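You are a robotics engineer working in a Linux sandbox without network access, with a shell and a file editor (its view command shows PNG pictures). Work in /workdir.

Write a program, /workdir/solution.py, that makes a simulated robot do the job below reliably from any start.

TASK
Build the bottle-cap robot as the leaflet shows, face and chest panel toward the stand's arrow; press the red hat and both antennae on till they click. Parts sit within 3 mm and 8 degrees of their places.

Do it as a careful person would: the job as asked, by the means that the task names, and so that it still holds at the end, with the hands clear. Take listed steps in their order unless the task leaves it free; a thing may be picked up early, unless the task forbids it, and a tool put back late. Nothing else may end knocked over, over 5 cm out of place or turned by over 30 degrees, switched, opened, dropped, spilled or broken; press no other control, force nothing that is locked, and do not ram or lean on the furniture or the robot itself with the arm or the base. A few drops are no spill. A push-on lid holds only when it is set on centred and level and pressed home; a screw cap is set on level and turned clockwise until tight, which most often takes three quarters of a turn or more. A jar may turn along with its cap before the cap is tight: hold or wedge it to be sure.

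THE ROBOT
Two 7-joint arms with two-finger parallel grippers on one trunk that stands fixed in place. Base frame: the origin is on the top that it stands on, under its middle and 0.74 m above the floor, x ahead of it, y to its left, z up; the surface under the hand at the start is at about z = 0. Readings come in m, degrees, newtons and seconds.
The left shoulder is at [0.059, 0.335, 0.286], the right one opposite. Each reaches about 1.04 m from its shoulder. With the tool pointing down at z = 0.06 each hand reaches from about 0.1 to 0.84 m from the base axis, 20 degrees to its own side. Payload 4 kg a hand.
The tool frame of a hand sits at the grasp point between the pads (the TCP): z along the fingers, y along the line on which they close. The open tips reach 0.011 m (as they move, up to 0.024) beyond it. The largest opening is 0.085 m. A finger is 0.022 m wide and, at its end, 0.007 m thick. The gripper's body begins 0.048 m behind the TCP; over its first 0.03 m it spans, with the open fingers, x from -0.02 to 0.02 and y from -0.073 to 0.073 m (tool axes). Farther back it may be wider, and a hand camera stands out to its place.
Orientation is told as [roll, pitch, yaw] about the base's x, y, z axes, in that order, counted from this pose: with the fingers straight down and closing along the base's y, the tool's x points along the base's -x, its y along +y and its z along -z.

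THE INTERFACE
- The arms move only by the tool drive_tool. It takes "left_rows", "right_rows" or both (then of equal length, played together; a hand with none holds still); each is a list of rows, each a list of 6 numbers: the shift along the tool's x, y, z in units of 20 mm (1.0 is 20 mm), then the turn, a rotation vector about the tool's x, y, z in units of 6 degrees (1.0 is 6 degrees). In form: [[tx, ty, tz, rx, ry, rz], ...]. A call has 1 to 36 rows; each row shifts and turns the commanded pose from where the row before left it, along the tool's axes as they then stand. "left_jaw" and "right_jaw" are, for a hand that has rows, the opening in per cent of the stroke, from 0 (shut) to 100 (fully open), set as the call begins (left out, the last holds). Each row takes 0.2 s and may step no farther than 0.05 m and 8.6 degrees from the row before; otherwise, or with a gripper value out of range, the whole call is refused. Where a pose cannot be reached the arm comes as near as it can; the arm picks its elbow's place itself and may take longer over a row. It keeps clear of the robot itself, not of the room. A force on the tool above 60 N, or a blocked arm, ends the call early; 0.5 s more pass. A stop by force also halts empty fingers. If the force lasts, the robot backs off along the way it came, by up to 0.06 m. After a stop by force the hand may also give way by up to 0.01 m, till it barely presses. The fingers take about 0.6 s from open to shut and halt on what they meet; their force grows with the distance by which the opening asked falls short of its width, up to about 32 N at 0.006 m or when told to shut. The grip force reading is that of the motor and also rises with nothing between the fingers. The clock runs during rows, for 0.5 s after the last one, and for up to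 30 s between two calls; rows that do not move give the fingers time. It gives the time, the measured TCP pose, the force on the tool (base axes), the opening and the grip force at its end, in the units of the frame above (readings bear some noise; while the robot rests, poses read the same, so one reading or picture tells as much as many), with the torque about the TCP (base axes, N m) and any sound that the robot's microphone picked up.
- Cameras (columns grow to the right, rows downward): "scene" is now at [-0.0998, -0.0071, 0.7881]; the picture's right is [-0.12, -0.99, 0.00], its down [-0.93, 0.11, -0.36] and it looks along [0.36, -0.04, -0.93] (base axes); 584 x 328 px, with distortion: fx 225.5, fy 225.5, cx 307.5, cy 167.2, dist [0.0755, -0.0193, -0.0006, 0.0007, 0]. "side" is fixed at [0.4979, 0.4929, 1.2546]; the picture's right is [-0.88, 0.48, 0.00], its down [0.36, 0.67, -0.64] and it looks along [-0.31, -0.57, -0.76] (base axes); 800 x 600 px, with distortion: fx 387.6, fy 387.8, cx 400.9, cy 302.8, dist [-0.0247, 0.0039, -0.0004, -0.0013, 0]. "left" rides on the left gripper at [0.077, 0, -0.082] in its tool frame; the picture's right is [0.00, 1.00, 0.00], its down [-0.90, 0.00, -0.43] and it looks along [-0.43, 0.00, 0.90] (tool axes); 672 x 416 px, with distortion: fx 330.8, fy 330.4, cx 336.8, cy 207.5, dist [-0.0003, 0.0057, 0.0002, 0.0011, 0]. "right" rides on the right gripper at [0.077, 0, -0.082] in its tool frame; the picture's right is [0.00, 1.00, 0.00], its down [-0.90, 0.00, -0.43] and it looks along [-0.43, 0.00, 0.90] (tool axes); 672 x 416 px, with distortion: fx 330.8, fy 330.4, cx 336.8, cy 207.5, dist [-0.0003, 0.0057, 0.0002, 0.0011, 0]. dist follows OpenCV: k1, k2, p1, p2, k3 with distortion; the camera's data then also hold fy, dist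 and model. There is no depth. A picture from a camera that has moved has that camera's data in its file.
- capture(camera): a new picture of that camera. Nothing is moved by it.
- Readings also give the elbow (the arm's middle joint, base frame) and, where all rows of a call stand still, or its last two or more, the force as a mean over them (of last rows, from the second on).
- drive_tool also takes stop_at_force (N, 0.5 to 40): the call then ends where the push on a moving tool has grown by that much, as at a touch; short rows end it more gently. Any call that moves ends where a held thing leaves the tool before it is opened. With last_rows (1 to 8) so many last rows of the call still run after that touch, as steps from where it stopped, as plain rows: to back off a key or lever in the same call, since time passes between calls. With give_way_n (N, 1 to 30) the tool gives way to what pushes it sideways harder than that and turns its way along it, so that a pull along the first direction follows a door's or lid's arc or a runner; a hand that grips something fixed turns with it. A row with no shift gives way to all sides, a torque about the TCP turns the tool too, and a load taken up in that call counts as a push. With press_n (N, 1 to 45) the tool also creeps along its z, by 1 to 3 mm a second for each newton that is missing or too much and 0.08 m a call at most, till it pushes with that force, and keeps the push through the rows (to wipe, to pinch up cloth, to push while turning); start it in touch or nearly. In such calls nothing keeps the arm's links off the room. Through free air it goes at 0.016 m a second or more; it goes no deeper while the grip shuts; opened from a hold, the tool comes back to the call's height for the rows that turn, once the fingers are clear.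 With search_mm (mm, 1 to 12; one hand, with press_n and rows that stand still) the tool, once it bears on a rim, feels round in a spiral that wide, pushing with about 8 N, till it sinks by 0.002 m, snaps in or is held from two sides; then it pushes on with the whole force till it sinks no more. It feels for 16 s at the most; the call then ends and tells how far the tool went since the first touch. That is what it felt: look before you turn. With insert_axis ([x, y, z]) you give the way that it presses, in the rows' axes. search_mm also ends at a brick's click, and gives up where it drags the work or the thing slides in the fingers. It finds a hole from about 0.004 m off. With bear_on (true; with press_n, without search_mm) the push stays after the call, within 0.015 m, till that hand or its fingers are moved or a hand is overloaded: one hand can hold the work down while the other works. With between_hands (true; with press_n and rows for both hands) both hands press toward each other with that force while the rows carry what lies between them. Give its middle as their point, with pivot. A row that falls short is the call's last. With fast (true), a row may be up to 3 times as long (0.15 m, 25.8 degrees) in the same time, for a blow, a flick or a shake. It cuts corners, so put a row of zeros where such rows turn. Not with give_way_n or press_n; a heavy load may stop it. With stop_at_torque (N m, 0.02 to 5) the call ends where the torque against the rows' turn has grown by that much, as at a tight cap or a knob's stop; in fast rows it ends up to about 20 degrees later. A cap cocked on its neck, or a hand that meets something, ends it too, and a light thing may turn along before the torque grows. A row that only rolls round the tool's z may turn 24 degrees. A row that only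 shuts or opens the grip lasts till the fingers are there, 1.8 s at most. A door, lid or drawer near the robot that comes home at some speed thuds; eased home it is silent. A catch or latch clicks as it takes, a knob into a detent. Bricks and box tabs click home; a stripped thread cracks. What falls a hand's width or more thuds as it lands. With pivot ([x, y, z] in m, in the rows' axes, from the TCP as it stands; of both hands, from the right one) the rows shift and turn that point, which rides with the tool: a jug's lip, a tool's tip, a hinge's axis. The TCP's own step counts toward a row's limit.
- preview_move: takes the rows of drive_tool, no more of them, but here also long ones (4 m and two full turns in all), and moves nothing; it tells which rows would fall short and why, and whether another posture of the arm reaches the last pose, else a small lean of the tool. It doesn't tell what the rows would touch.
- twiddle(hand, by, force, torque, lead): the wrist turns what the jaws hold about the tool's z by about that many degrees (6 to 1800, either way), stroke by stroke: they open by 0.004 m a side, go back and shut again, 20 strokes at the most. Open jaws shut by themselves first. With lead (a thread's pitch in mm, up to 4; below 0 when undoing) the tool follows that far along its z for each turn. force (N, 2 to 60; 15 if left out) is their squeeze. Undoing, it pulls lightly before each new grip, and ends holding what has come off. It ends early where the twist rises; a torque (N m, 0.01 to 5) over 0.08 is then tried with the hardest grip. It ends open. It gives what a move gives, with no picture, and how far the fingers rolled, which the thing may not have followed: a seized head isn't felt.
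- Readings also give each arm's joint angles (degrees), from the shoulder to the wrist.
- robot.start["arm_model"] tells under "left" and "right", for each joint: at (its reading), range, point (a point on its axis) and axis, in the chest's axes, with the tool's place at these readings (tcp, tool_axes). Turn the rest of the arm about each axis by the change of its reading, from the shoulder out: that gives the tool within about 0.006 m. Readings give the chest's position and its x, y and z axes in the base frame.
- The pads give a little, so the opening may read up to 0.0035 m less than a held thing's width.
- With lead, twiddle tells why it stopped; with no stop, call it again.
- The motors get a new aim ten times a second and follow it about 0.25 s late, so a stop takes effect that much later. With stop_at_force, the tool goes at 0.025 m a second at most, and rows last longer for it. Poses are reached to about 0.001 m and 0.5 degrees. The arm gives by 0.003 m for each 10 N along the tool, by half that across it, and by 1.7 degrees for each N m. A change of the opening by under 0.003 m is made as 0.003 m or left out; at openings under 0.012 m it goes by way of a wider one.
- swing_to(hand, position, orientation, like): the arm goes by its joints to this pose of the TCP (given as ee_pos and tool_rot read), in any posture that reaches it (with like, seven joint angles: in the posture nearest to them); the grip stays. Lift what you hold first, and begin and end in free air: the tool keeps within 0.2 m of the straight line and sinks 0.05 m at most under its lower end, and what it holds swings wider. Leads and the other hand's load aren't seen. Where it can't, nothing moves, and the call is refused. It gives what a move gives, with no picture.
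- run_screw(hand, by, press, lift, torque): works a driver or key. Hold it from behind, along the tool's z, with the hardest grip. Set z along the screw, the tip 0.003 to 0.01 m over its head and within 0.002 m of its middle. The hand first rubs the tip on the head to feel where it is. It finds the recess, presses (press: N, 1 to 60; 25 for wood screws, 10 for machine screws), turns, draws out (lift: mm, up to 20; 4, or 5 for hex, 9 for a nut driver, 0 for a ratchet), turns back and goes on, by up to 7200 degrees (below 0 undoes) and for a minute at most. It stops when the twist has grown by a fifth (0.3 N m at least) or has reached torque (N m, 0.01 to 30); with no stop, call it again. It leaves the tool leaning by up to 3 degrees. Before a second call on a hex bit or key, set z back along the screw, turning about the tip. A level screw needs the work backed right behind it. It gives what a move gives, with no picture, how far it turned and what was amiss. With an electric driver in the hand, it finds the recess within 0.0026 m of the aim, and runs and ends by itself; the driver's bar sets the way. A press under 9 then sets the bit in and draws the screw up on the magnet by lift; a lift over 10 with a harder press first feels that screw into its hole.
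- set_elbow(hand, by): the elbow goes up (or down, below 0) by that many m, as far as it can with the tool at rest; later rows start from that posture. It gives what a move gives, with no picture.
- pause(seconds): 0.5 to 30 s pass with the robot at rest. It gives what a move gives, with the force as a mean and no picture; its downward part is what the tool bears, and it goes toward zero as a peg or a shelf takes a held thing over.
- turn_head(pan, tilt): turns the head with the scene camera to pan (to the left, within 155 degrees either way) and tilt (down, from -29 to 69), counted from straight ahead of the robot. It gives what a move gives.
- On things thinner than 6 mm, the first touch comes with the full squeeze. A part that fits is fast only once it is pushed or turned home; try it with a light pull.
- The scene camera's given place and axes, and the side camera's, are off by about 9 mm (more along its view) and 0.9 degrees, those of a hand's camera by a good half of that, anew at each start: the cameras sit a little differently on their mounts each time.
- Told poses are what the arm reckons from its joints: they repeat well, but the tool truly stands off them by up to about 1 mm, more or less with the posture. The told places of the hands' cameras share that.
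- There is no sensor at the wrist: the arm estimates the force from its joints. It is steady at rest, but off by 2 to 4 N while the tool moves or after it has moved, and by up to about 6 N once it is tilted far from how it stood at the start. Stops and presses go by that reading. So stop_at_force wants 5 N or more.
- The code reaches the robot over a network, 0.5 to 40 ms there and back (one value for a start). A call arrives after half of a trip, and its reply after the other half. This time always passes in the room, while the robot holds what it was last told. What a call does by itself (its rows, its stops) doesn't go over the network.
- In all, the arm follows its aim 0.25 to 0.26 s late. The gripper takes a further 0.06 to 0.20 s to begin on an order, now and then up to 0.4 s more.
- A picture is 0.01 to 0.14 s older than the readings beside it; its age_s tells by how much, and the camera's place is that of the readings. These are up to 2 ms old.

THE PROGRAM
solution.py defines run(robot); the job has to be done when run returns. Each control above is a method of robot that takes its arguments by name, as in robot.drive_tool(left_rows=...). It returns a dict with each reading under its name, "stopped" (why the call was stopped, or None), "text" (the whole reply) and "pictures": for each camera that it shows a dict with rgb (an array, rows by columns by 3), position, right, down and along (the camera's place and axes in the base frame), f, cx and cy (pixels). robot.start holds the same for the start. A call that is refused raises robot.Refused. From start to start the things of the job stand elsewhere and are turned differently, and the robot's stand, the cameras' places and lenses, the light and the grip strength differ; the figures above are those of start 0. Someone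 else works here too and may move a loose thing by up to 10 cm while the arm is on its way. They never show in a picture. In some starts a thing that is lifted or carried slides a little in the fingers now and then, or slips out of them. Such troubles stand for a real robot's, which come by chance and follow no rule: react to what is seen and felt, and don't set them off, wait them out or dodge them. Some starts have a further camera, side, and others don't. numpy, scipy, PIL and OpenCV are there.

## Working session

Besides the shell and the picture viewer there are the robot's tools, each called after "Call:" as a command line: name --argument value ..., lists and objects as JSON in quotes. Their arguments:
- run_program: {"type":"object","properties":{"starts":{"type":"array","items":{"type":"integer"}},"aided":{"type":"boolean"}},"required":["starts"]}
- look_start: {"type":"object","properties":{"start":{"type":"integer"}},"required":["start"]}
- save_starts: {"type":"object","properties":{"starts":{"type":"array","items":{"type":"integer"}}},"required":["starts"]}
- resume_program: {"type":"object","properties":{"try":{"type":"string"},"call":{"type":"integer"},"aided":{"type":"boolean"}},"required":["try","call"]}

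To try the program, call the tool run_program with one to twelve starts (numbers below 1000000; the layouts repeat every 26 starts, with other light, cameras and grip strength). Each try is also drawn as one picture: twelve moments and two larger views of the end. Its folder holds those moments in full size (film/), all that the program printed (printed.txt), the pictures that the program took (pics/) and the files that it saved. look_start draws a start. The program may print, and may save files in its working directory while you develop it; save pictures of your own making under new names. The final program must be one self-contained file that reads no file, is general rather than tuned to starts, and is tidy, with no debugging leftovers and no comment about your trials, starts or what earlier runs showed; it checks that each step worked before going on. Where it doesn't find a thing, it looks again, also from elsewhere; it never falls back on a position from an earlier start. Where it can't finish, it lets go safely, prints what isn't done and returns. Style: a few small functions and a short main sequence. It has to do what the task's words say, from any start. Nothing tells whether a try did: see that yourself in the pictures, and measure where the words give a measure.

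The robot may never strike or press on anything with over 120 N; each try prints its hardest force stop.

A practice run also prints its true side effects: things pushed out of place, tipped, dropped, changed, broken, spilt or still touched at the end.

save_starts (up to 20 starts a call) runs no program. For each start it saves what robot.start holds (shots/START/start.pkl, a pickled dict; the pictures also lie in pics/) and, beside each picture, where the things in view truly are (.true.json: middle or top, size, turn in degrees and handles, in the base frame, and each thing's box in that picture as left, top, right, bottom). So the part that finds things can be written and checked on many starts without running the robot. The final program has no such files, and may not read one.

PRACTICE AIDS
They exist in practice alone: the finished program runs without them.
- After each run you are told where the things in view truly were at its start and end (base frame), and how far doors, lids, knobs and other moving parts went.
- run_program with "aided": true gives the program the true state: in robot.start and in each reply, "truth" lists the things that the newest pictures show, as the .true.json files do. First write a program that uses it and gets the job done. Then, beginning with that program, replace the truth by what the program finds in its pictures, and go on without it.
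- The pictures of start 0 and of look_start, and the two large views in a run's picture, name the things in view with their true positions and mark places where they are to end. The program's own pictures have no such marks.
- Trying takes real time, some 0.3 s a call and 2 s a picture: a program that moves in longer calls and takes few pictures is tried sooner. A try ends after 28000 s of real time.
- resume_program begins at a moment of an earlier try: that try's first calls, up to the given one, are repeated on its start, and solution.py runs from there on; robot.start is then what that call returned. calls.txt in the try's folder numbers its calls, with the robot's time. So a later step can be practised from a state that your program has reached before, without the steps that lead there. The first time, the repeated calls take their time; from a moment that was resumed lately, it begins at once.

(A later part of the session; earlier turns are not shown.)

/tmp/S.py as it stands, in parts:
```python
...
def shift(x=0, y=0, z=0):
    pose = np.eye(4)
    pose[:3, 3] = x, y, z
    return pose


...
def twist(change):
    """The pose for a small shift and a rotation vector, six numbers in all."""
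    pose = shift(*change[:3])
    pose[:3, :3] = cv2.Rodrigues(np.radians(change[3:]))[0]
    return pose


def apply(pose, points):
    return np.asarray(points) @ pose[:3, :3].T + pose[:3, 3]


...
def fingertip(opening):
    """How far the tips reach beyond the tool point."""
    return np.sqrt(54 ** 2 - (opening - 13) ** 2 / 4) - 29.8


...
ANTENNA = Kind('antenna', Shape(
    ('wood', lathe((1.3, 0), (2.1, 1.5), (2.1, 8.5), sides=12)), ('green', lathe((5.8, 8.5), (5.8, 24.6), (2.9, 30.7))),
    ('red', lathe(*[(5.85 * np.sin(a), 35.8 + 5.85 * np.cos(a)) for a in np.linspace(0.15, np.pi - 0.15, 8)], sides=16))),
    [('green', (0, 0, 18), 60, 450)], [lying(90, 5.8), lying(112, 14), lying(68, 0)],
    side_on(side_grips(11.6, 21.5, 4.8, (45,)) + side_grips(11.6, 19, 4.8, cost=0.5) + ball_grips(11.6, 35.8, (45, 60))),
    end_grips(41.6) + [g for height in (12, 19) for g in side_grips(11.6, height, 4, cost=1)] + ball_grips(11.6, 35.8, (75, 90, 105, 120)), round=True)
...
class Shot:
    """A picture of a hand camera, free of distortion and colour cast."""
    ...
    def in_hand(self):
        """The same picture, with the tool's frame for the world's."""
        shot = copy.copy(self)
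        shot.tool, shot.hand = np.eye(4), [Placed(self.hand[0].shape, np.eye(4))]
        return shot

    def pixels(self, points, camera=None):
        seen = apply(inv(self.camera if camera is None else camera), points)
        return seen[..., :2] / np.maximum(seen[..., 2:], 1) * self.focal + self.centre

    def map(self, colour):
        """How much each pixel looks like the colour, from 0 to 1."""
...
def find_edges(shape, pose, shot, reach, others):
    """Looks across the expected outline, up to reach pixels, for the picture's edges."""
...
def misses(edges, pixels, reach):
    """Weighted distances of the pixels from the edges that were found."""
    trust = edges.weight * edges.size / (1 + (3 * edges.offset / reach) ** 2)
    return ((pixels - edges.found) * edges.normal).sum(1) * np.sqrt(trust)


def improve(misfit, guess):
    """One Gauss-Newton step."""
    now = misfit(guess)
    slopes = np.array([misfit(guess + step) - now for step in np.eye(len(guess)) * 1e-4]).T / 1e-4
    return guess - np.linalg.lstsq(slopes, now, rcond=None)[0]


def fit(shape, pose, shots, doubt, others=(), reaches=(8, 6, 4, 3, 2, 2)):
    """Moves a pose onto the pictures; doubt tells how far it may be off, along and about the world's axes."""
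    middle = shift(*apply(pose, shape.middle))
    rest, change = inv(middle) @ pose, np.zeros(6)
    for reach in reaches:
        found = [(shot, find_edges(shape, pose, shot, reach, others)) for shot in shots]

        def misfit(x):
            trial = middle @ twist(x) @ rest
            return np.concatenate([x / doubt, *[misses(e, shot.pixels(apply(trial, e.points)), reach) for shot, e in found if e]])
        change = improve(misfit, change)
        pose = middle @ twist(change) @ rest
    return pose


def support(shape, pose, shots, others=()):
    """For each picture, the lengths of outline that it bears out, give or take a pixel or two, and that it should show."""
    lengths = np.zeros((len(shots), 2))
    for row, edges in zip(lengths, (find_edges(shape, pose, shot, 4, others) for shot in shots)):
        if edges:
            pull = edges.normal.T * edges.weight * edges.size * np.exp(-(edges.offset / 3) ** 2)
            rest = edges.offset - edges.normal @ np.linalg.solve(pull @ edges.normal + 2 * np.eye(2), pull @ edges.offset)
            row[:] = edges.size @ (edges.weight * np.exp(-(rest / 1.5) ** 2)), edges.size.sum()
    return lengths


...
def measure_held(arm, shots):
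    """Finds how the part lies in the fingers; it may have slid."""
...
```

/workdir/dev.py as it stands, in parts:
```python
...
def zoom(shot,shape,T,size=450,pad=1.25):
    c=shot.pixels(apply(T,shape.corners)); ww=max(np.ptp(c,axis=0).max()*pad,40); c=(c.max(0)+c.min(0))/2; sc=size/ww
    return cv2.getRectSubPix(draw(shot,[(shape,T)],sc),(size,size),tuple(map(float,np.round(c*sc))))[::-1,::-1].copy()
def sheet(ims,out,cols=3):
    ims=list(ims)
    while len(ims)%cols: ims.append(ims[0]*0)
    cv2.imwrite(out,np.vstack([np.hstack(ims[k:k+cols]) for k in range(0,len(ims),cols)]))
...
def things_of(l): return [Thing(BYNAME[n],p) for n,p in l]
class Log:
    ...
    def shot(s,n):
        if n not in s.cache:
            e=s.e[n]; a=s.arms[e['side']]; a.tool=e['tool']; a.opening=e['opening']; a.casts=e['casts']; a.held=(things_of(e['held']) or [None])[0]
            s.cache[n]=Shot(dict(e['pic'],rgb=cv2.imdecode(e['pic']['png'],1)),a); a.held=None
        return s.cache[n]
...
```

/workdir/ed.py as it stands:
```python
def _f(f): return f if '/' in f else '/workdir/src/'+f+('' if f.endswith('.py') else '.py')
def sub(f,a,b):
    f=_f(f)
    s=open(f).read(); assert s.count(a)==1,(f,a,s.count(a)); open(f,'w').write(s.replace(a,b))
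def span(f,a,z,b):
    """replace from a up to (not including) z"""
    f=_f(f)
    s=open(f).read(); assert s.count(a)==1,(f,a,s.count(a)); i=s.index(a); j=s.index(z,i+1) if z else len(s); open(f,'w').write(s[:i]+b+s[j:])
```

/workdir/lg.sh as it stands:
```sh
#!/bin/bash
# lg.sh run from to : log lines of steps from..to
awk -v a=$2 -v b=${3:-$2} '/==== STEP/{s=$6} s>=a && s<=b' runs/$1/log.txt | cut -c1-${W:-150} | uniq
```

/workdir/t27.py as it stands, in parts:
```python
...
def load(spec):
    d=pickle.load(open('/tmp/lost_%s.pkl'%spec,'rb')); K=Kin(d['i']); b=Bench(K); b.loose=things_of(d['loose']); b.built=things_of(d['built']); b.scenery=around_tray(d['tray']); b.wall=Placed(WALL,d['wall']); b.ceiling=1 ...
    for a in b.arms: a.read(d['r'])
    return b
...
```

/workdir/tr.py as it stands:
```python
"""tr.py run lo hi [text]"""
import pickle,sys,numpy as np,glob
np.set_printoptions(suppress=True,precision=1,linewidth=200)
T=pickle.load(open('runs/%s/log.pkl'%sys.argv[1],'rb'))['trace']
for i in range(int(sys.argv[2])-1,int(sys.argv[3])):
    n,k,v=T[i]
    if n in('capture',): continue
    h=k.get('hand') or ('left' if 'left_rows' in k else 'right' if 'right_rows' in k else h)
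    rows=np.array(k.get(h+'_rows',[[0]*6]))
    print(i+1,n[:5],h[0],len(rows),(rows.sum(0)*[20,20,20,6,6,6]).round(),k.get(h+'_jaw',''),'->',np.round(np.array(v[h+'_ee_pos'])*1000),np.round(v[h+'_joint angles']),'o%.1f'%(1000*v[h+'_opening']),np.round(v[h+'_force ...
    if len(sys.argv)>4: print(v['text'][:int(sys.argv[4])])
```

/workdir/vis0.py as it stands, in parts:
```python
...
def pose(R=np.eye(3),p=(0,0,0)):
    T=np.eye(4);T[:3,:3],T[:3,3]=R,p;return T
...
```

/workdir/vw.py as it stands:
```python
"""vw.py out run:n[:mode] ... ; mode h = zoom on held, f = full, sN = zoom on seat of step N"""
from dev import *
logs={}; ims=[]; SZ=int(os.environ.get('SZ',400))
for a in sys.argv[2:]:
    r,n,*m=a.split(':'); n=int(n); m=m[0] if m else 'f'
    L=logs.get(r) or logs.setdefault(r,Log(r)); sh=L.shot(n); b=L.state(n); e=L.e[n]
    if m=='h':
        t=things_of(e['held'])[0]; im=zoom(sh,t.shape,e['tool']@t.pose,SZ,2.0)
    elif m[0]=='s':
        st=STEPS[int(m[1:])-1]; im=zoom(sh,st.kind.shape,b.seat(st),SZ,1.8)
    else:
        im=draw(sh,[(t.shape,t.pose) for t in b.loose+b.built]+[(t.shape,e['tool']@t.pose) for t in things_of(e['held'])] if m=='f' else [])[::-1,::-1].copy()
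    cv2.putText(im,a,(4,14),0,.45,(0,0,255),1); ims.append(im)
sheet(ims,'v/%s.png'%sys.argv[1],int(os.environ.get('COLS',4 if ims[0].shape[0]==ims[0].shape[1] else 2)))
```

```bash
cd /workdir && cat > t30.py <<'EOF'
"""t30 RUN n n n : held part as planned (top) and as re-measured (bottom)"""
from dev import *
L=Log(sys.argv[1]); ns=list(map(int,sys.argv[2:])); e=L.e[ns[-1]]; arm=L.arms[e['side']]; shots=[L.shot(n) for n in ns]
arm.held=things_of(e['held'])[0]; before=arm.held; arm.width=e['opening']; measure_held(arm,shots); after=arm.held
print(before.pose.round(2),after.pose.round(2),sep='\n')
ims=[zoom(sh,t.shape,sh.tool@t.pose,420,2.2) for t in (before,after) for sh in shots]
sheet(ims,'v/a.png',len(ns))
EOF
python3 t30.py 015_start11 95 96 97; python3 tr.py 015_start11 414 434 150
```

```text
[[ 0.97  0.    0.26 -6.21]
 [-0.   -1.    0.   -0.  ]
 [ 0.26 -0.   -0.97 27.4 ]
 [ 0.    0.    0.    1.  ]]
[[  0.97  -0.     0.24 -11.75]
 [ -0.    -1.     0.     0.02]
 [  0.24  -0.    -0.97  32.3 ]
 [  0.     0.     0.     1.  ]]
414 drive l 2 [-1.  2.  1.  2. -0. -7.]  -> [297. 357.  55.] [   9.   29.    6.  134.   13.   30. -154.] o44.4 [-0. -0.  0.] 
time: 654.4
left_ee_pos: [0.2967, 0.3571, 0.0546]
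left_tool_rot: [0.0, 14.9, -41.8]
left_force: [-0.5, -0.5, 0.3]
left_moment: [0.1, -0.21, -0.02]
lef
415 drive l 5 [-6. -0. 21.  0.  0.  0.]  -> [297. 357.  33.] [  10.   33.    6.  135.   13.   25. -155.] o44.1 [ 1. -1.  1.] 
time: 655.9
left_ee_pos: [0.2968, 0.3569, 0.0334]
left_tool_rot: [0.0, 14.9, -41.9]
left_force: [1.1, -0.6, 1.3]
left_moment: [-0.01, 0.15, 0.13]
left
416 drive l 3 [0 0 0 0 0 0] 0.0 -> [296. 357.  33.] [  10.   33.    6.  135.   14.   25. -155.] o29.7 [ 1. -1.  2.] 
time: 657.6
left_ee_pos: [0.2965, 0.357, 0.0333]
left_tool_rot: [0.0, 14.9, -41.9]
left_force: [1.0, -0.6, 1.5]
left_mean force: [1.0, -0.63, 1.4]
lef
417 drive l 2 [  4.   0. -15.   0.  -0.  -0.]  -> [297. 356.  49.] [  10.   30.    6.  134.   13.   28. -154.] o29.7 [ 1. -1.  0.] 
time: 658.6
left_ee_pos: [0.2966, 0.3565, 0.0489]
left_tool_rot: [0.0, 14.9, -41.9]
left_force: [0.8, -1.0, 0.1]
left_moment: [0.15, 0.01, 0.01]
left_
418 swing l 1 [0 0 0 0 0 0]  -> [311. 174. 146.] [ 39.  12.   1. 129.  10.  38. -86.] o29.7 [ 1. -1.  0.] 
time: 662.9
left_ee_pos: [0.3113, 0.1744, 0.1455]
left_tool_rot: [0.3, 6.4, -139.1]
left_force: [0.6, -1.4, 0.2]
left_moment: [0.56, 0.13, -0.05]
left
419 swing l 1 [0 0 0 0 0 0]  -> [175.  37. 260.] [ 69.  -6.  -2. 124.   4.  48. -16.] o29.7 [ 1. -1. -1.] 
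time: 667.0
left_ee_pos: [0.1754, 0.037, 0.2599]
left_tool_rot: [0.1, 15.3, 122.0]
left_force: [1.1, -0.9, -0.6]
left_moment: [0.4, -0.01, -0.14]
left
420 pause l 1 [0 0 0 0 0 0]  -> [176.  37. 260.] [ 69.  -6.  -2. 124.   4.  48. -16.] o29.7 [ 1. -1. -1.] 
time: 668.1
left_ee_pos: [0.1756, 0.037, 0.2597]
left_tool_rot: [0.1, 15.3, 122.1]
left_force: [1.1, -1.0, -0.6]
left_mean force: [1.1, -0.98, -0.6]
l
422 drive l 3 [  0. -70.  -0.  -0.   0.   0.]  -> [234.  73. 260.] [ 64.  -7.   8. 124.   0.  47.   2.] o29.7 [ 0. -1.  0.] 
time: 669.3
left_ee_pos: [0.2344, 0.0732, 0.2604]
left_tool_rot: [0.2, 15.4, 122.1]
left_force: [0.0, -0.8, 0.2]
left_moment: [0.27, -0.15, -0.1]
left
423 pause l 1 [0 0 0 0 0 0]  -> [234.  73. 260.] [ 64.  -7.   8. 124.   0.  47.   2.] o29.7 [ 0. -0.  1.] 
time: 670.3
left_ee_pos: [0.2344, 0.0734, 0.2603]
left_tool_rot: [0.1, 15.3, 122.1]
left_force: [0.2, -0.5, 0.7]
left_mean force: [0.2, -0.46, 0.75]
l
425 drive l 3 [50. 35. 25.  0.  0.  0.]  -> [233.   8. 249.] [ 66.   2.   4. 119.   2.  44.  -5.] o29.0 [-0.  0.  0.] 
time: 671.5
left_ee_pos: [0.2331, 0.0077, 0.2489]
left_tool_rot: [0.0, 15.3, 122.0]
left_force: [-0.1, 0.1, 0.2]
left_moment: [0.33, 0.04, 0.0]
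left_o
426 pause l 1 [0 0 0 0 0 0]  -> [234.   8. 249.] [ 66.   2.   4. 119.   1.  44.  -5.] o29.0 [ 0. -0.  0.] 
time: 672.5
left_ee_pos: [0.2336, 0.0078, 0.2492]
left_tool_rot: [0.1, 15.3, 122.1]
left_force: [0.0, -0.4, 0.4]
left_mean force: [-0.02, -0.44, 0.33]
428 drive l 1 [ 5. -0. -2.  0. -1. -0.]  -> [236.   5. 253.] [ 66.   2.   4. 117.   1.  46.  -5.] o29.0 [0. 0. 0.] 
time: 674.1
left_ee_pos: [0.2364, 0.0047, 0.2527]
left_tool_rot: [0.1, 14.5, 122.1]
left_force: [0.0, 0.3, 0.5]
left_moment: [0.11, -0.12, -0.26]
left
429 drive l 2 [-2.  0.  7.  0.  0.  0.]  -> [237.   5. 246.] [ 66.   3.   4. 118.   1.  45.  -5.] o29.0 [ 0. -0.  0.] 
time: 675.0
left_ee_pos: [0.2368, 0.0048, 0.2455]
left_tool_rot: [0.1, 14.5, 122.1]
left_force: [0.4, -0.1, 0.2]
left_moment: [0.29, -0.02, -0.04]
lef
430 drive l 4 [-2.  0.  9.  0.  0.  0.]  -> [237.   4. 236.] [ 65.   4.   4. 119.   1.  43.  -5.] o29.0 [0. 0. 0.] 
time: 676.3
left_ee_pos: [0.2368, 0.0044, 0.2355]
left_tool_rot: [0.1, 14.4, 122.1]
left_force: [0.1, 0.0, 0.1]
left_moment: [0.25, -0.11, 0.07]
left_
431 drive l 11 [-13.   0.  50.   0.   0.   0.]  -> [237.   4. 235.] [ 65.   4.   3. 119.   1.  43.  -5.] o29.0 [1. 0. 1.] stopped in row 3 (left hand): the force on the tool changed by as much
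time: 677.4
left_ee_pos: [0.237, 0.0039, 0.235]
left_tool_rot: [0.1, 14.5, 122.1]
left_force: [0.6, 0.2, 0.9]
left_moment: [0.19, 0.03, -0.04]
left_op
432 drive l 11 [-14.   0.  49.   0.   0.   0.]  -> [237.   4. 235.] [ 65.   4.   3. 119.   1.  42.  -5.] o29.0 [ 0. -1.  0.] stopped in row 3 (left hand): the force on the tool changed by as much
time: 678.4
left_ee_pos: [0.2367, 0.0043, 0.2347]
left_tool_rot: [0.1, 14.7, 122.1]
left_force: [0.3, -0.7, 0.1]
left_moment: [0.33, -0.08, 0.0]
left_
433 drive l 3 [0 0 0 0 0 0] 51.411764705882355 -> [237.   4. 235.] [ 65.   4.   3. 119.   2.  43.  -5.] o44.4 [-2.  1. -0.] 
time: 679.7
left_ee_pos: [0.2366, 0.0043, 0.2347]
left_tool_rot: [-0.2, 14.3, 122.0]
left_force: [-1.6, 0.6, -0.1]
left_mean force: [-1.28, 0.37, 0.02
434 drive l 2 [  5.   0. -21.   0.  -0.   0.]  -> [236.   5. 257.] [ 65.   2.   3. 116.   2.  47.  -5.] o44.4 [ 0.  0. -1.] 
time: 680.6
left_ee_pos: [0.236, 0.0049, 0.2567]
left_tool_rot: [-0.2, 14.3, 122.0]
left_force: [0.1, 0.3, -1.2]
left_moment: [0.12, 0.09, -0.35]
left
```

View /workdir/v/a.png

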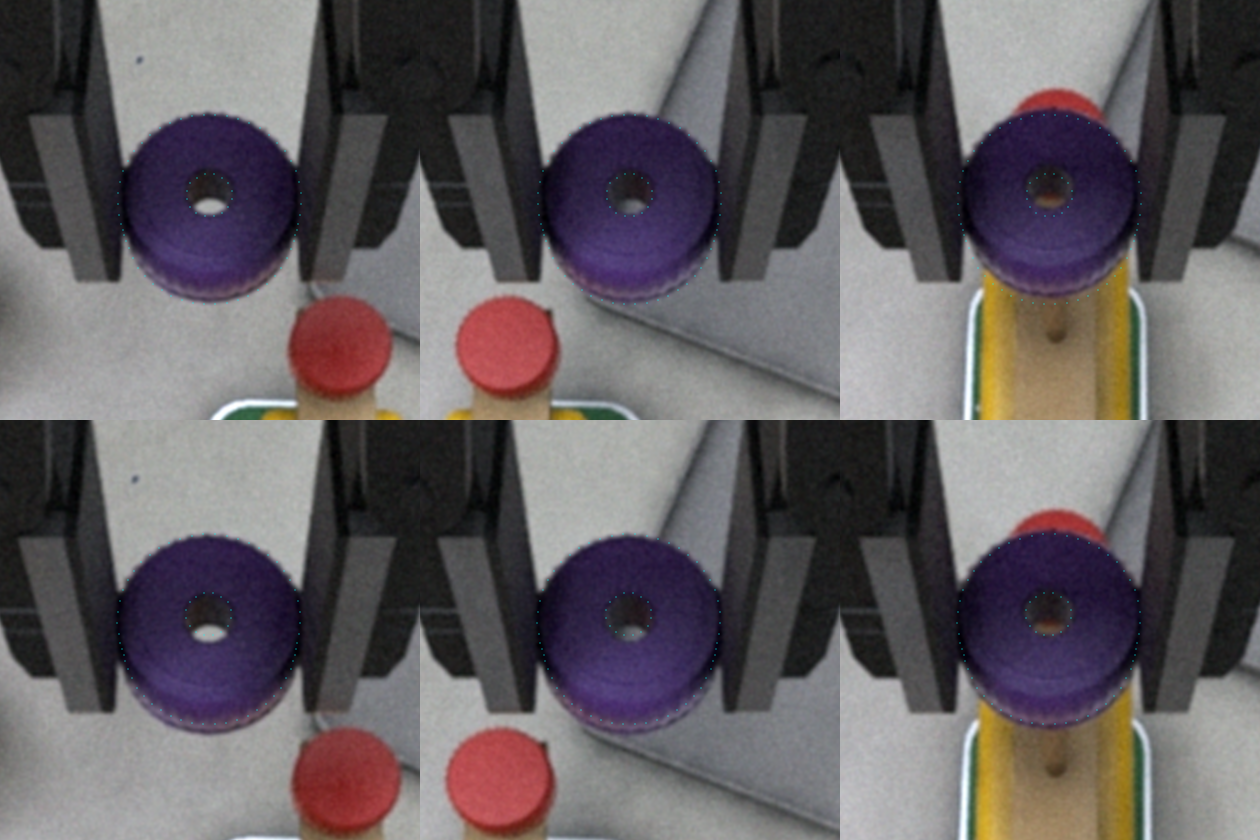

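```bash
cd /workdir && python3 - <<'EOF'
import re,glob
import numpy as np
for f in sorted(glob.glob('runs/01[1-5]*/log.txt')):
    step=''
    for l in open(f):
        if 'STEP' in l: step=' '.join(l.split()[5:])
        m=re.search(r'held moved \[(.*?)\] \[(.*?)\] (.*)',l)
        if m:
            a=np.array(m[1].split(),float); r=np.array(m[2].split(),float)
            if np.linalg.norm(a)>1.3 or np.linalg.norm(r)>2.5: print(f[5:16],step,l.strip()[:110])
EOF
./lg.sh 015_start13 11 | grep -v '^       '| head -12;  ./lg.sh 015_start13 13 14 | grep -v '^       '| head -48 | cut -c1-120
```

```text
011_start0/ 7 body [329 492s #78] held moved [-1.1  0.1 -0.8] [0.1 0.1 0. ] 0.59/539 0.60/539 0.60/539
011_start1/ 7 body [305 458s #72] held moved [-0.6  0.5  3.3] [ 0.1 -3.4  0.2] 0.58/550 0.61/550 0.62/550
011_start1/ 8 arm [343 502s #80] held moved [ 1.2 -0.3 -0.9] [ 0.3  0.5 -0. ] 0.67/104 0.71/104 0.69/104
011_start4/ 3 blue leg piece [156 266s #40] held moved [-1.5  0.2  0.2] [-0.2 -1.4 -0. ] 0.74/76 0.75/76 0.71/76
011_start4/ 7 body [298 456s #72] held moved [-0.8 -0.2  1.1] [ 0.1  0.4 -0.3] 0.60/314 0.61/314 0.57/314
011_start4/ 8 arm [334 494s #80] held moved [-0.1 -1.2 -1.2] [ 1.5  0.1 -0.4] 0.59/122 0.57/122 0.61/122
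012_start1/ 5 orange leg piece [230 376s #56] held moved [-1.5 -0.1  0.2] [ 0.  -1.3 -0. ] 0.88/72 0.86/72 0.88/72
012_start1/ 7 body [313 498s #75] held moved [ 0.1  0.2 -1.3] [ 0.1  0.1 -0.2] 0.56/517 0.58/517 0.58/517
012_start2/ 3 blue leg piece [158 270s #40] held moved [-1.4 -0.3 -0.1] [-0.1 -1.7 -0. ] 0.84/82 0.88/82 0.86/82
012_start2/ 7 body [313 492s #75] held moved [-5.7  0.6  8.1] [-0.2 -0.1  0.6] 0.41/529 0.40/529 0.41/529
012_start3/ 8 arm [349 514s #83] held moved [-0.3 -1.3 -1.3] [ 1.8  0.1 -0.5] 0.62/117 0.60/117 0.60/117
012_start5/ 7 body [318 547s #75] held moved [ 1.3  0.1 -0.1] [-0.2 -2.2  0. ] 0.57/550 0.57/550 0.59/550
012_start5/ 11 head [533 868s #124] held moved [-0.4  0.1  2.5] [0.2 0.  0. ] 0.58/206 0.58/206 0.62/206
012_start6/ 1 wide cap [89 175s #24] held moved [-1.1  0.1 -2.4] [ 0.  -2.8 -0. ] 0.79/93 0.78/93 0.76/93
012_start6/ 11 head [476 712s #110] held moved [-0.2  0.1  3.4] [0.1 0.3 0.1] 0.63/208 0.66/208 0.65/208
012_start7/ 4 blue leg piece [213 343s #51] held moved [-0.9 -0.5  0.9] [-0.1 -1.5  0. ] 0.69/73 0.71/73 0.71/73
012_start7/ 7 body [339 545s #78] held moved [ 0.9 -0.1 -1.9] [-0.2  0.  -0.1] 0.60/544 0.61/544 0.60/544
012_start7/ 8 arm [379 594s #86] held moved [ 1.6 -0.6  1.5] [ 0.1 -0.3  0. ] 0.64/90 0.67/90 0.65/90
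015_start10 6 orange leg piece [271 425s #64] held moved [-0.6  0.2  0.9] [ 0.5 -2.5  0.1] 0.79/87 0.77/87 0.76/87
015_start10 8 arm [351 534s #83] held moved [-0.6 -1.3 -1.3] [ 1.9 -0.  -0.5] 0.62/121 0.62/121 0.63/121
015_start11 7 body [307 501s #74] held moved [ 0.2 -0.2 -1.4] [-0.3 -0.2  0.1] 0.63/543 0.63/543 0.64/543
015_start11 8 arm [344 547s #82] held moved [-1.3 -0.2 -0.9] [ 0.3  0.7 -0. ] 0.61/104 0.63/104 0.61/104
015_start11 10 neck cap [427 672s #98] held moved [-5.6  0.   4.9] [ 0.   0.8 -0. ] 0.74/77 0.75/77 0.69/74
015_start13 5 orange leg piece [236 361s #56] held moved [-1.5  0.2 -0.1] [-0.  -1.6  0. ] 0.87/73 0.85/73 0.87/73
015_start13 7 body [320 471s #75] held moved [ 1.   0.1 -2. ] [-0.2 -0.1  0.1] 0.62/543 0.62/543 0.63/543
015_start13 8 arm [362 529s #83] held moved [-1.1 -0.2 -0.7] [ 0.6 -0.1  0. ] 0.67/90 0.64/90 0.75/90
015_start13 12 hat [579 904s #130] held moved [1.  0.2 0.9] [-0.  -0.1  0. ] 0.67/37 0.61/34 0.60/34
015_start14 7 body [314 462s #75] held moved [ 0.7 -0.  -2.7] [-0.1 -0.3  0. ] 0.62/540 0.63/540 0.65/540
015_start15 7 body [311 523s #75] held moved [ 1.3 -0.  -2.1] [-0.3  0.2 -0.3] 0.58/548 0.57/548 0.59/548
015_start15 8 arm [347 572s #83] held moved [-1.4 -0.1 -1.5] [0.6 0.2 0. ] 0.66/98 0.75/98 0.72/98
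015_start15 14 antenna [661 1034s #145] held moved [ 0.  -0.1  0.8] [ 0.3 13.6 -0.3] 0.70/48 0.71/48 0.72/48
015_start15 14 antenna [723 1181s #156] held moved [-0.5  1.5 -0.4] [-0.8  0.   0.7] 0.54/65 0.57/65 0.55/65
015_start16 8 arm [358 570s #83] held moved [-1.6  0.4 -1.1] [-0.9  0.1  0. ] 0.62/101 0.68/101 0.68/101
015_start16 14 antenna [713 1216s #152] held moved [ 1.1 -0.1  1.1] [ 0.7 -0.1 -0.7] 0.76/46 0.78/46 0.76/46
015_start7/ 5 orange leg piece [232 354s #56] held moved [-1.3 -0.1  0.4] [-0.1 -1.6 -0. ] 0.76/75 0.83/75 0.78/75
015_start7/ 13 antenna [598 949s #132] held moved [0.5 1.4 0.2] [-0.4 -0.5  0.7] 0.70/60 0.71/60 0.71/60
[472 716s #104] ==== STEP 11 head
[472 716s #104] TAKE head right cost 1.7 [ 332.8 -350.2   24.2] yaw -89.8 tilt 0.0 tilt 0/0 w 42.0 open 56.0
[492 766s #110] review [104, 105, 106, 107, 108, 109] head missing [] tray [ 283.8 -265.4    0.6] yaw -90.2
[494 772s #110]   push short 0.7 [-0.3  0.1  0.6] z 46.6 load -0.7 open 55.9
[496 774s #110] taken, opening 42.2
[497 776s #110] SNAG the head slipped out of the fingers
[498 776s #110]     swing_to [] stopped (right hand): the held thing left the tool; the commanded pose is now the measured one
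[498 776s #110] SNAG the right arm was held up
[507 792s #113] review [110, 111, 112] None missing [] tray [ 284.1 -264.9    0. ] yaw -90.2
[507 792s #113] TAKE head right cost 1.8 [ 327.1 -339.8   22.4] yaw -99.5 tilt 0.1 tilt 0/0 w 42.0 open 56.0
[526 830s #119] review [113, 114, 115, 116, 117, 118] head missing [] tray [ 283.2 -265.3    0.5] yaw -90.1
[528 836s #119]   push short 0.4 [-0.3 -0.1 -0. ] z 45.7 load 0.3 open 56.2
[637 965s #137] ==== STEP 13 antenna
[637 965s #137] TAKE antenna right cost 9.2 [ 222.3 -351.1   10.9] yaw -36.6 tilt 89.3 tilt 29/60 w 11.6 open 25.6
[648 1008s #140] review [137, 138, 139] antenna missing [] tray [ 285.  -265.6    0. ] yaw -90.3
[650 1011s #140]   push short 0.8 [ 0.2 -0.7 -0. ] z 32.4 load 0.1 open 25.2
[652 1013s #140] taken, opening 11.5
[666 1033s #143] locate [140, 141, 142] ['stand', 'head']
[666 1033s #143] held moved [0.1 0.1 0. ] [ 0.  -0.1  0. ] 0.66/25 0.64/25 0.63/25
[669 1036s #143]   push short 4.6 [0.1 0.6 4.6] z 236.1 load 8.4 open 11.1
[683 1047s #146] locate [143, 144, 145] ['stand', 'head']
[683 1047s #146] held moved [0.3 0.2 0.2] [-0.  -0.4  0. ] 0.68/22 0.69/22 0.62/22
[686 1051s #146]   push short 4.0 [0.1 0.  4. ] z 235.1 load 9.6 open 11.1
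[689 1054s #146]   push short 3.3 [-0.2  0.3  3.3] z 234.4 load 6.5 open 11.1
[690 1054s #146]   push short 3.7 [0.5 0.6 3.6] z 232.7 load 8.1 open 11.1
[691 1055s #146]   push short 5.5 [ 0.4 -0.2  5.5] z 232.6 load 11.8 open 11.1
[692 1056s #146]   push short 7.3 [0.5 0.3 7.3] z 232.4 load 16.1 open 11.1
[693 1057s #146]   push short 9.1 [0.6 0.5 9.1] z 232.2 load 19.0 open 11.1
[694 1058s #146]   push short 11.0 [ 0.7  0.6 11. ] z 232.1 load 23.2 open 11.1
[695 1059s #146] pressed False [210.6  45.3 232.6]
[696 1060s #146]     drive_tool ['heard: thud'] None
[702 1065s #148] locate [146, 147] ['stand', 'body', 'head']
[702 1065s #148] in place False [146, 147] [-2.9 -0.5  0.4] [ 0.  -0.2 -0.1] 0.20/52 0.05/52
[706 1075s #149] locate [146, 147, 148] ['stand', 'body', 'head']
[706 1075s #149] in place False [146, 147, 148] [-2.2 -0.1  0.3] [-0.2 -0.1  0.1] 0.14/52 0.06/50 0.03/45
[709 1081s #150] locate [146, 147, 148, 149] ['stand', 'body', 'head']
[709 1081s #150] in place False [146, 147, 148, 149] [ 0.4  0.  -0.3] [ 0.1  0.1 -0.1] 0.05/40 0.05/44 0.04/36 0.18/36
[712 1092s #151] locate [146, 147, 148, 149, 150] ['stand', 'body', 'head']
[712 1092s #151] in place False [146, 147, 148, 149, 150] [2.  0.1 2. ] [-0.3  0.1  0. ] 0.09/53 0.04/48 0.04/46 0.15/43
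[723 1113s #154] review [151, 152, 153] None missing [] tray [ 284.  -266.9   -1.7] yaw -90.1
[723 1113s #154] TAKE antenna right cost 10.3 [ 277.6 -250.2    7.7] yaw 102.6 tilt 90.1 tilt 30/60 w 11.6 open 25.6
[736 1161s #157] review [154, 155, 156] antenna missing [] tray [ 283.8 -263.7    0.3] yaw -90.1
[738 1163s #157]   push short 0.6 [ 0.1 -0.4 -0.5] z 31.9 load 0.7 open 25.9
[740 1166s #157] taken, opening 11.5
[754 1183s #160] locate [157, 158, 159] ['stand', 'head']
[754 1183s #160] held moved [-0.3 -0.1 -0.3] [ 0.1 -0.3  0.1] 0.79/24 0.70/24 0.78/24
[757 1186s #160]   push short 0.7 [ 0.6 -0.4 -0.1] z 231.1 load -1.5 open 11.5
[758 1187s #160]   push short 1.4 [0.4 0.  1.4] z 230.6 load 1.8 open 11.5
[759 1188s #160]   push short 3.0 [-0.5  0.8  2.9] z 230.1 load 4.8 open 11.5
[760 1189s #160]   push short 5.0 [-1.3  1.2  4.7] z 229.9 load 9.6 open 11.5
[761 1190s #160]   push short 7.1 [-1.9  1.6  6.7] z 229.9 load 12.2 open 11.5
[762 1191s #160]   push short 9.1 [-2.5  1.9  8.6] z 229.8 load 17.0 open 11.5
[763 1192s #160]   push short 10.9 [-2.6  1.9 10.4] z 229.6 load 21.2 open 11.5
[764 1193s #160] pressed False [210.8  46.3 230.1]
[771 1198s #162] locate [160, 161] ['stand', 'head']
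[771 1198s #162] in place True [160, 161] [0.4 0.3 1.8] [-0.3 -0.5  0.2] 0.48/52 0.88/51
[778 1217s #162]   push short 0.5 [0.2 0.1 0.4] z 254.0 load 5.3 open 0.0
[779 1218s #162]   push short 2.0 [ 0.3 -0.3  2. ] z 253.6 load 7.1 open 0.0
[780 1219s #162]   push short 3.5 [-0.2 -0.8  3.4] z 253.0 load 9.2 open 0.0
[781 1220s #162]     drive_tool ['heard: snap'] None
```

```bash
cd /workdir && ./lg.sh 015_start13 12 13 | grep -A3 'locate' | head -24; SZ=330 python3 vw.py a 015_start13:140:h 015_start13:142:h 015_start13:145:h 015_start13:159:h 015_start13:140:s11 015_start13:141:s11 015_start13:142:s11 015_start13:145:s11 015_start13:157:s11 015_start13:158:s11 015_start13:159:s11 015_start13:146:s11
```

```text
[579 904s #130] locate [127, 128, 129] ['stand', 'body', 'head']
       stand [213.2  46.9  -2.1] yaw -18.9 tilt 0.0 0.94/17 0.97/15 0.96/49
       body [214.9  45.9  80.2] yaw -20.2 tilt 0.1 0.34/80 0.43/40 0.56/85
       head [215.2  45.2 157.2] yaw -20.6 tilt 0.1 0.65/168 0.71/166 0.57/177
--
[592 914s #133] locate [130, 131, 132] ['stand', 'body', 'head']
       stand [213.8  46.7  -1.9] yaw -19.2 tilt 0.0 0.94/17 0.94/15 0.94/51
       body [213.3  46.   80.2] yaw -19.7 tilt 0.2 0.29/83 0.35/41 0.60/83
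       head [213.3  45.8 157.3] yaw -20.3 tilt 0.1 0.67/165 0.70/163 0.56/167
--
[616 936s #135] locate [133, 134] ['stand', 'head']
       stand [213.4  46.8  -1.5] yaw -19.4 tilt 0.0 0.93/46 0.99/12
       body [212.9  46.1  80.5] yaw -19.9 tilt 0.2 0.46/82 0.13/76
       head [212.7  46.1 157. ] yaw -20.3 tilt 0.2 0.48/202 0.61/161
--
[637 965s #137] locate [135, 136] ['stand', 'head']
       stand [213.9  46.6  -2. ] yaw -19.2 tilt 0.0 0.89/58 0.89/80
       body [213.4  45.9  80.1] yaw -19.7 tilt 0.2 0.44/67 0.33/143
       head [212.5  46.  157.3] yaw -20.2 tilt 0.2 0.61/170 0.65/182
--
[666 1033s #143] locate [140, 141, 142] ['stand', 'head']
       stand [211.6  47.2  -1.9] yaw -19.0 tilt 0.0 0.93/42 0.80/87 0.00/0
       body [211.1  46.5  80.2] yaw -19.5 tilt 0.2 0.00/0 0.24/27 0.00/0
       head [211.8  46.3 157.7] yaw -20.3 tilt 0.2 0.60/76 0.58/73 0.94/21
```

View /workdir/v/a.png

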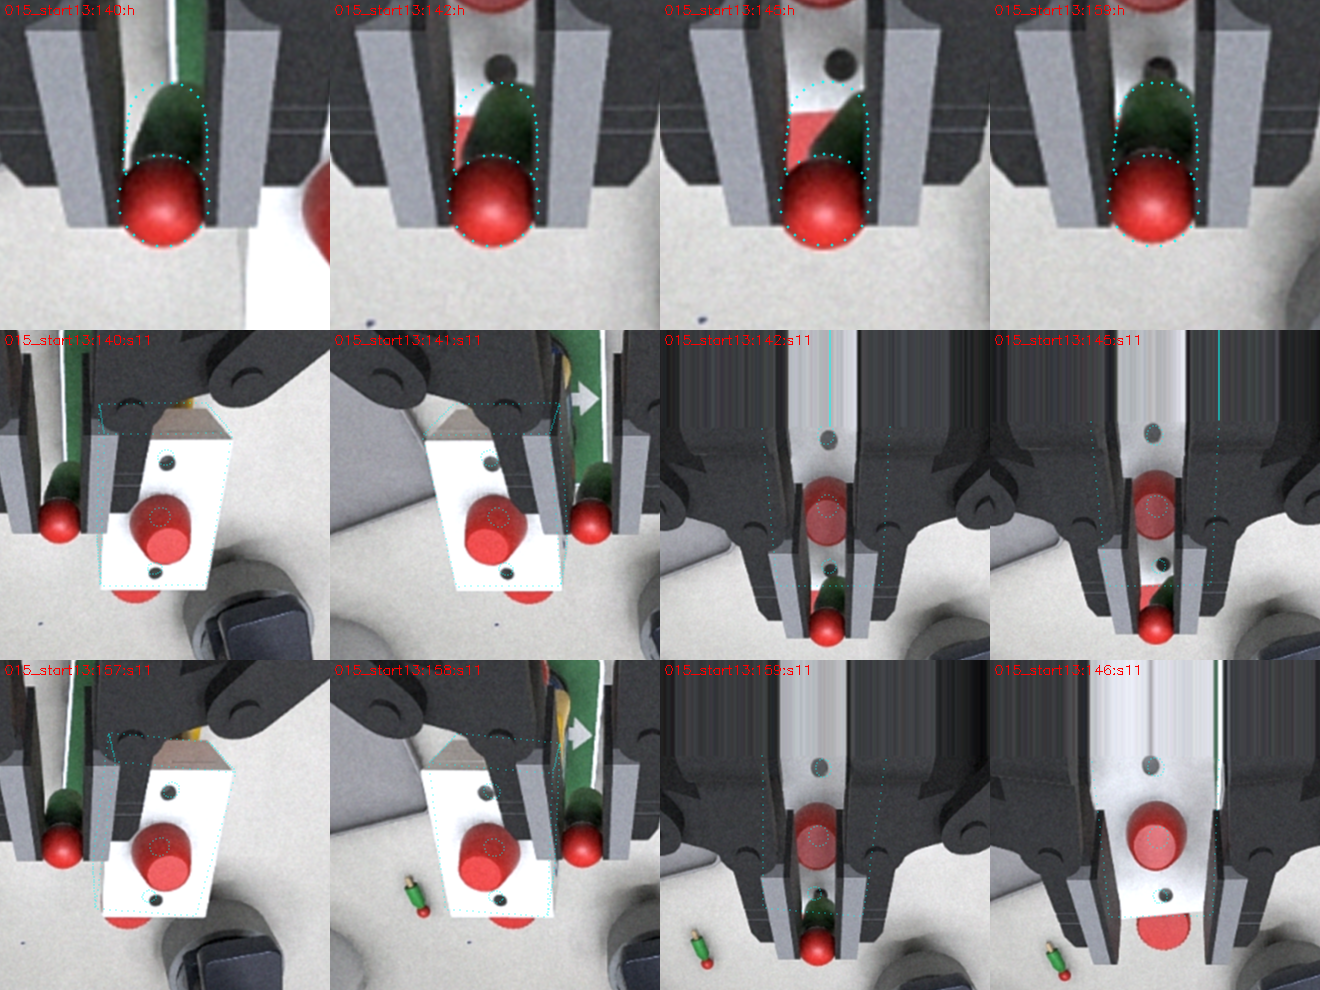

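```bash
cd /workdir && cat > t31.py <<'EOF'
from dev import *
for d in sorted(glob.glob('runs/01[1-5]*/log.pkl')):
    tr=pickle.load(open(d,'rb'))['trace']; hold={'left':None,'right':None}; out=[]
    for c,(nm,k,r) in enumerate(tr):
        for s in hold:
            if s+'_opening' not in r: continue
            o=r[s+'_opening']*1000
            if s+'_jaw' in k: hold[s]=o if k[s+'_jaw']==0 and o>5 else None; t0=c
            elif hold[s] is not None:
                if abs(o-hold[s])>.25 and abs(r[s+'_force'][2])<4: out.append('%d(+%d %s): %.1f>%.1f'%(c+1,c-t0,nm[:5],hold[s],o))
                hold[s]=o if o>5 else None
    print(d[5:16],' | '.join(out))
EOF
python3 t31.py
```

```text
011_start0/ 
011_start1/ 80(+2 swing): 37.7>36.6 | 264(+9 drive): 30.0>29.2 | 297(+3 swing): 42.5>42.2 | 398(+27 swing): 27.8>27.4 | 399(+28 swing): 27.4>26.6
011_start4/ 
012_start1/ 115(+2 swing): 37.7>36.6 | 271(+16 drive): 30.0>29.6 | 343(+1 drive): 27.8>27.4 | 344(+2 swing): 27.4>0.0 | 600(+6 drive): 19.6>19.2
012_start2/ 199(+16 drive): 29.6>29.1 | 463(+7 drive): 30.0>29.6
012_start3/ 
012_start5/ 92(+7 drive): 37.5>36.7
012_start6/ 184(+3 swing): 29.6>29.3 | 218(+2 swing): 29.6>29.3 | 255(+4 swing): 29.6>29.3 | 338(+2 swing): 27.6>27.2 | 417(+3 swing): 30.0>29.3
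012_start7/ 370(+3 swing): 27.2>26.8 | 406(+2 swing): 26.8>25.6
013_start6/ 
014_start6/ 
015_start10 505(+4 swing): 19.7>19.1
015_start11 187(+1 drive): 30.1>29.0 | 229(+8 drive): 30.1>29.0 | 425(+9 drive): 29.7>29.0
015_start13 199(+10 drive): 30.0>29.6 | 497(+2 drive): 42.2>33.3 | 498(+3 swing): 33.3>0.0 | 569(+1 drive): 18.9>17.8 | 574(+6 drive): 17.8>17.0 | 808(+3 swing): 11.8>11.5
015_start14 84(+3 swing): 37.4>36.7 | 384(+4 swing): 27.6>27.3 | 448(+2 swing): 29.7>29.0 | 532(+2 swing): 19.9>19.2
015_start15 131(+14 drive): 37.6>36.7 | 653(+3 swing): 11.7>11.2
015_start16 172(+15 drive): 29.7>29.3 | 241(+14 drive): 29.7>29.3
015_start7/ 122(+5 drive): 37.2>36.8 | 589(+2 swing): 11.6>10.8 | 633(+3 swing): 11.6>10.8
015_start9/ 
```

```bash
cd /workdir && python3 - <<'EOF'
from ed import *
span('c_vision',"def fit(shape","def support","""def fit(shape, pose, shots, doubt, others=(), reaches=(8, 6, 4, 3, 2, 2)):
    \"\"\"Moves a pose onto the pictures.

    doubt tells how far it may be off along and about the world's axes: six numbers, or a row of six for each way.
    \"\"\"
    middle, ways = shift(*apply(pose, shape.middle)), np.diag(doubt) if np.ndim(doubt) == 1 else doubt
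    rest, change = inv(middle) @ pose, np.zeros(len(ways))
    for reach in reaches:
        found = [(shot, find_edges(shape, pose, shot, reach, others)) for shot in shots]

        def misfit(x):
            trial = middle @ twist(x @ ways) @ rest
            return np.concatenate([x, *[misses(e, shot.pixels(apply(trial, e.points)), reach) for shot, e in found if e]])
        change = improve(misfit, change)
        pose = middle @ twist(change @ ways) @ rest
    return pose


""")
EOF
cat > mkheld.py <<'EOF'
"""dataset of in-hand pictures"""
from dev import *
out=[]
for d in sorted(glob.glob('runs/01[1-9]*/log.pkl')+glob.glob('runs/02*/log.pkl')):
    if '013_' in d: continue
    name=d.split('/')[1]; L=Log(name); last=None
    for n,e in enumerate(L.e):
        if 'take' in e['stack']: pick=e['tool']; first=True
        if e['held'] and 'thread' in e['stack'] and 'peek' not in e['stack']:
            sh=L.shot(n).in_hand(); sh.arm=types.SimpleNamespace(mount=e['mount']); sh.map('red'); sh.maps={}
            out.append(dict(run=name,n=n,e={k:v for k,v in e.items() if k not in('loose','built')},pick=pick,first=first)); first=False
pickle.dump(out,open('/tmp/held.pkl','wb')); print(len(out))
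EOF
python3 mkheld.py; cat > t32.py <<'EOF'
from dev import *
D=pickle.load(open('/tmp/held.pkl','rb'))
def shot_of(d):
    e=d['e']; a=types.SimpleNamespace(tool=e['tool'],opening=e['opening'],casts=e['casts'],mount=e['mount'],burden=lambda t:[])
    return Shot(dict(e['pic'],rgb=cv2.imdecode(e['pic']['png'],1)),a).in_hand()
def ways(t,d,slide,pivot):
    w=6 if t.kind is ANTENNA else .3; pads=np.array([0,0,fingertip(d['e']['opening'])-6])
    return np.array([*np.diag([.3,.6+w/5,.3,w,.5,w]),*[[*(-T[2,:3]*(1,0,1)*slide),0,0,0] for T in (d['pick'],d['e']['tool'])],[*np.cross((0,np.radians(pivot),0),t.middle-pads),0,pivot,0]])
def err(d,a,b):
    R=d['e']['tool'][:3,:3]; v=R@(b[:3,3]-a[:3,3]); return np.array([norm(v[:2]),v[2],np.degrees(np.arccos(min(1,a[:3,2]@b[:3,2])))])
if __name__=='__main__':
  res={}
  for d in D:
    if not d['first']: continue
    t=things_of(d['e']['held'])[0]; sh=shot_of(d); row=[]
    for sl,pv in ((0,0),(2,0),(2,2),(2,6)):
        p=fit(t.shape,t.pose,[sh],ways(t,d,sl,pv),(),(12,8,5,3,2,2)); b,u=support(t.shape,p,[sh])[0]; row.append([*err(d,t.pose,p),b/u])
    res.setdefault(t.kind.name,[]).append(row)
  for k,r in res.items():
    r=np.array(r); print(k,len(r))
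    for j in range(4): print('   lat',np.percentile(r[:,j,0],(50,90,100)).round(1),'z',np.percentile(r[:,j,1],(0,10,50,90,100)).round(1),'ang',np.percentile(r[:,j,2],(50,90,100)).round(1),'sup',np.percentile(r[:,j,3],(0,10,50)))
EOF
python3 t32.py
```

```text
223
wide cap 34
   lat [0.3 0.6 1.4] z [-0.4 -0.3  0.2  0.5  1.9] ang [0.2 0.3 0.9] sup [0.64 0.69 0.84]
   lat [0.3 0.6 1.2] z [-1.2 -0.8  0.3  0.9  4. ] ang [0.1 0.2 0.4] sup [0.69 0.72 0.84]
   lat [0.2 0.5 1.5] z [-1.4 -0.8  0.4  0.9  4.1] ang [0.3 1.1 2.3] sup [0.68 0.73 0.84]
   lat [0.2 0.5 1.9] z [-1.6 -0.7  0.4  0.9  4.1] ang [0.4 1.3 6.1] sup [0.68 0.72 0.84]
blue leg piece 34
   lat [0.7 1.  1.3] z [-0.4 -0.2 -0.   0.2  0.3] ang [0.5 0.7 0.8] sup [0.59 0.65 0.75]
   lat [0.7 0.8 1.1] z [-0.8 -0.6 -0.   0.4  0.7] ang [0.5 0.7 0.8] sup [0.58 0.67 0.77]
   lat [1.2 1.4 1.6] z [-0.9 -0.6 -0.1  0.3  0.6] ang [2.3 2.9 3.4] sup [0.64 0.73 0.81]
   lat [1.3 1.6 1.7] z [-0.8 -0.6 -0.   0.3  0.6] ang [3.  3.7 4.9] sup [0.63 0.73 0.81]
orange leg piece 34
   lat [0.6 0.9 1.2] z [-0.5 -0.3 -0.1  0.3  0.4] ang [0.5 0.6 0.7] sup [0.66 0.7  0.77]
   lat [0.7 0.9 1. ] z [-1.4 -0.7 -0.2  0.4  0.9] ang [0.5 0.6 0.7] sup [0.69 0.73 0.77]
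   lat [1.  1.4 1.5] z [-1.3 -0.7 -0.3  0.3  0.8] ang [2.1 2.8 2.9] sup [0.7  0.73 0.82]
   lat [1.1 1.5 1.7] z [-1.2 -0.7 -0.2  0.4  0.8] ang [2.6 3.5 4.2] sup [0.67 0.74 0.81]
body 17
   lat [0.6 1.2 4. ] z [-2.8 -0.7  0.5  2.   2.7] ang [0.4 1.4 3. ] sup [0.16 0.52 0.57]
   lat [0.6 1.5 4.1] z [-4.5 -2.   0.9  2.4  2.9] ang [0.3 1.4 3.2] sup [0.23 0.53 0.58]
   lat [0.7 1.8 4.4] z [-4.5 -2.1  0.8  2.4  2.9] ang [0.4 1.9 3.4] sup [0.23 0.52 0.59]
   lat [0.6 1.8 4.4] z [-4.5 -2.1  0.8  2.4  2.9] ang [0.4 1.9 3.4] sup [0.23 0.52 0.59]
arm 32
   lat [0.5 1.4 1.8] z [-1.  -0.5  0.   0.9  1.2] ang [0.4 0.8 0.9] sup [0.47 0.51 0.58]
   lat [0.8 1.3 1.7] z [-3.5 -1.7 -0.1  1.7  2.7] ang [0.3 0.6 0.9] sup [0.51 0.55 0.59]
   lat [0.9 1.6 1.9] z [-3.3 -1.9 -0.1  1.7  2.5] ang [0.4 0.9 1.3] sup [0.5  0.55 0.6 ]
   lat [0.9 1.6 1.9] z [-3.3 -1.9 -0.1  1.7  2.5] ang [0.5 1.  1.4] sup [0.5  0.55 0.6 ]
neck cap 15
   lat [0.3 0.5 0.9] z [-0.3 -0.   0.2  0.3  0.4] ang [0.1 0.2 0.3] sup [0.55 0.64 0.75]
   lat [0.2 0.4 0.6] z [-0.8 -0.1  0.3  0.7  0.8] ang [0.1 0.2 0.3] sup [0.52 0.65 0.76]
   lat [0.3 0.4 0.6] z [-0.7  0.   0.5  0.8  0.9] ang [0.6 0.9 1.4] sup [0.53 0.65 0.76]
   lat [0.3 0.4 2.4] z [-0.9 -0.4  0.4  0.8  1. ] ang [ 0.9  1.6 10.7] sup [0.49 0.64 0.76]
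head 14
   lat [0.4 0.7 0.9] z [-2.  -1.4  0.1  0.4  0.6] ang [0.2 0.3 0.5] sup [0.47 0.57 0.66]
   lat [0.4 0.7 0.8] z [-3.8 -2.2  0.1  0.6  0.8] ang [0.2 0.4 0.5] sup [0.63 0.64 0.67]
   lat [0.4 0.7 0.8] z [-3.8 -2.2  0.1  0.6  0.8] ang [0.2 0.4 0.5] sup [0.63 0.64 0.67]
   lat [0.4 0.8 0.8] z [-3.8 -2.2  0.1  0.6  0.8] ang [0.2 0.4 0.5] sup [0.63 0.64 0.67]
hat 14
   lat [0.4 0.6 0.7] z [-0.9 -0.6 -0.1 -0.   0.2] ang [0.1 0.2 0.2] sup [0.59 0.76 0.89]
   lat [0.3 0.4 0.4] z [-2.1 -1.6 -0.3  0.   0.6] ang [0.1 0.2 0.2] sup [0.72 0.76 0.91]
   lat [0.3 0.5 0.6] z [-2.1 -1.6 -0.2  0.3  0.7] ang [1.2 2.1 2.4] sup [0.77 0.79 0.92]
   lat [0.5 0.8 1.2] z [-2.  -1.5 -0.2  0.4  0.8] ang [1.8 5.  6.2] sup [0.81 0.82 0.92]
antenna 26
   lat [0.4 1.9 3.3] z [-1.4 -0.3  0.   0.2  0.6] ang [0.4 2.9 5.8] sup [0.6  0.64 0.83]
   lat [1.  2.8 3.4] z [-1.8 -0.6  0.2  1.5  2.4] ang [0.3 2.8 5.7] sup [0.64 0.72 0.86]
   lat [1.1 2.6 3.4] z [-1.8 -0.5  0.1  1.6  2.4] ang [0.8 3.5 5.8] sup [0.65 0.73 0.85]
   lat [1.2 2.1 3.4] z [-1.8 -0.5  0.1  1.7  2.5] ang [1.5 4.2 5.8] sup [0.67 0.73 0.87]
```

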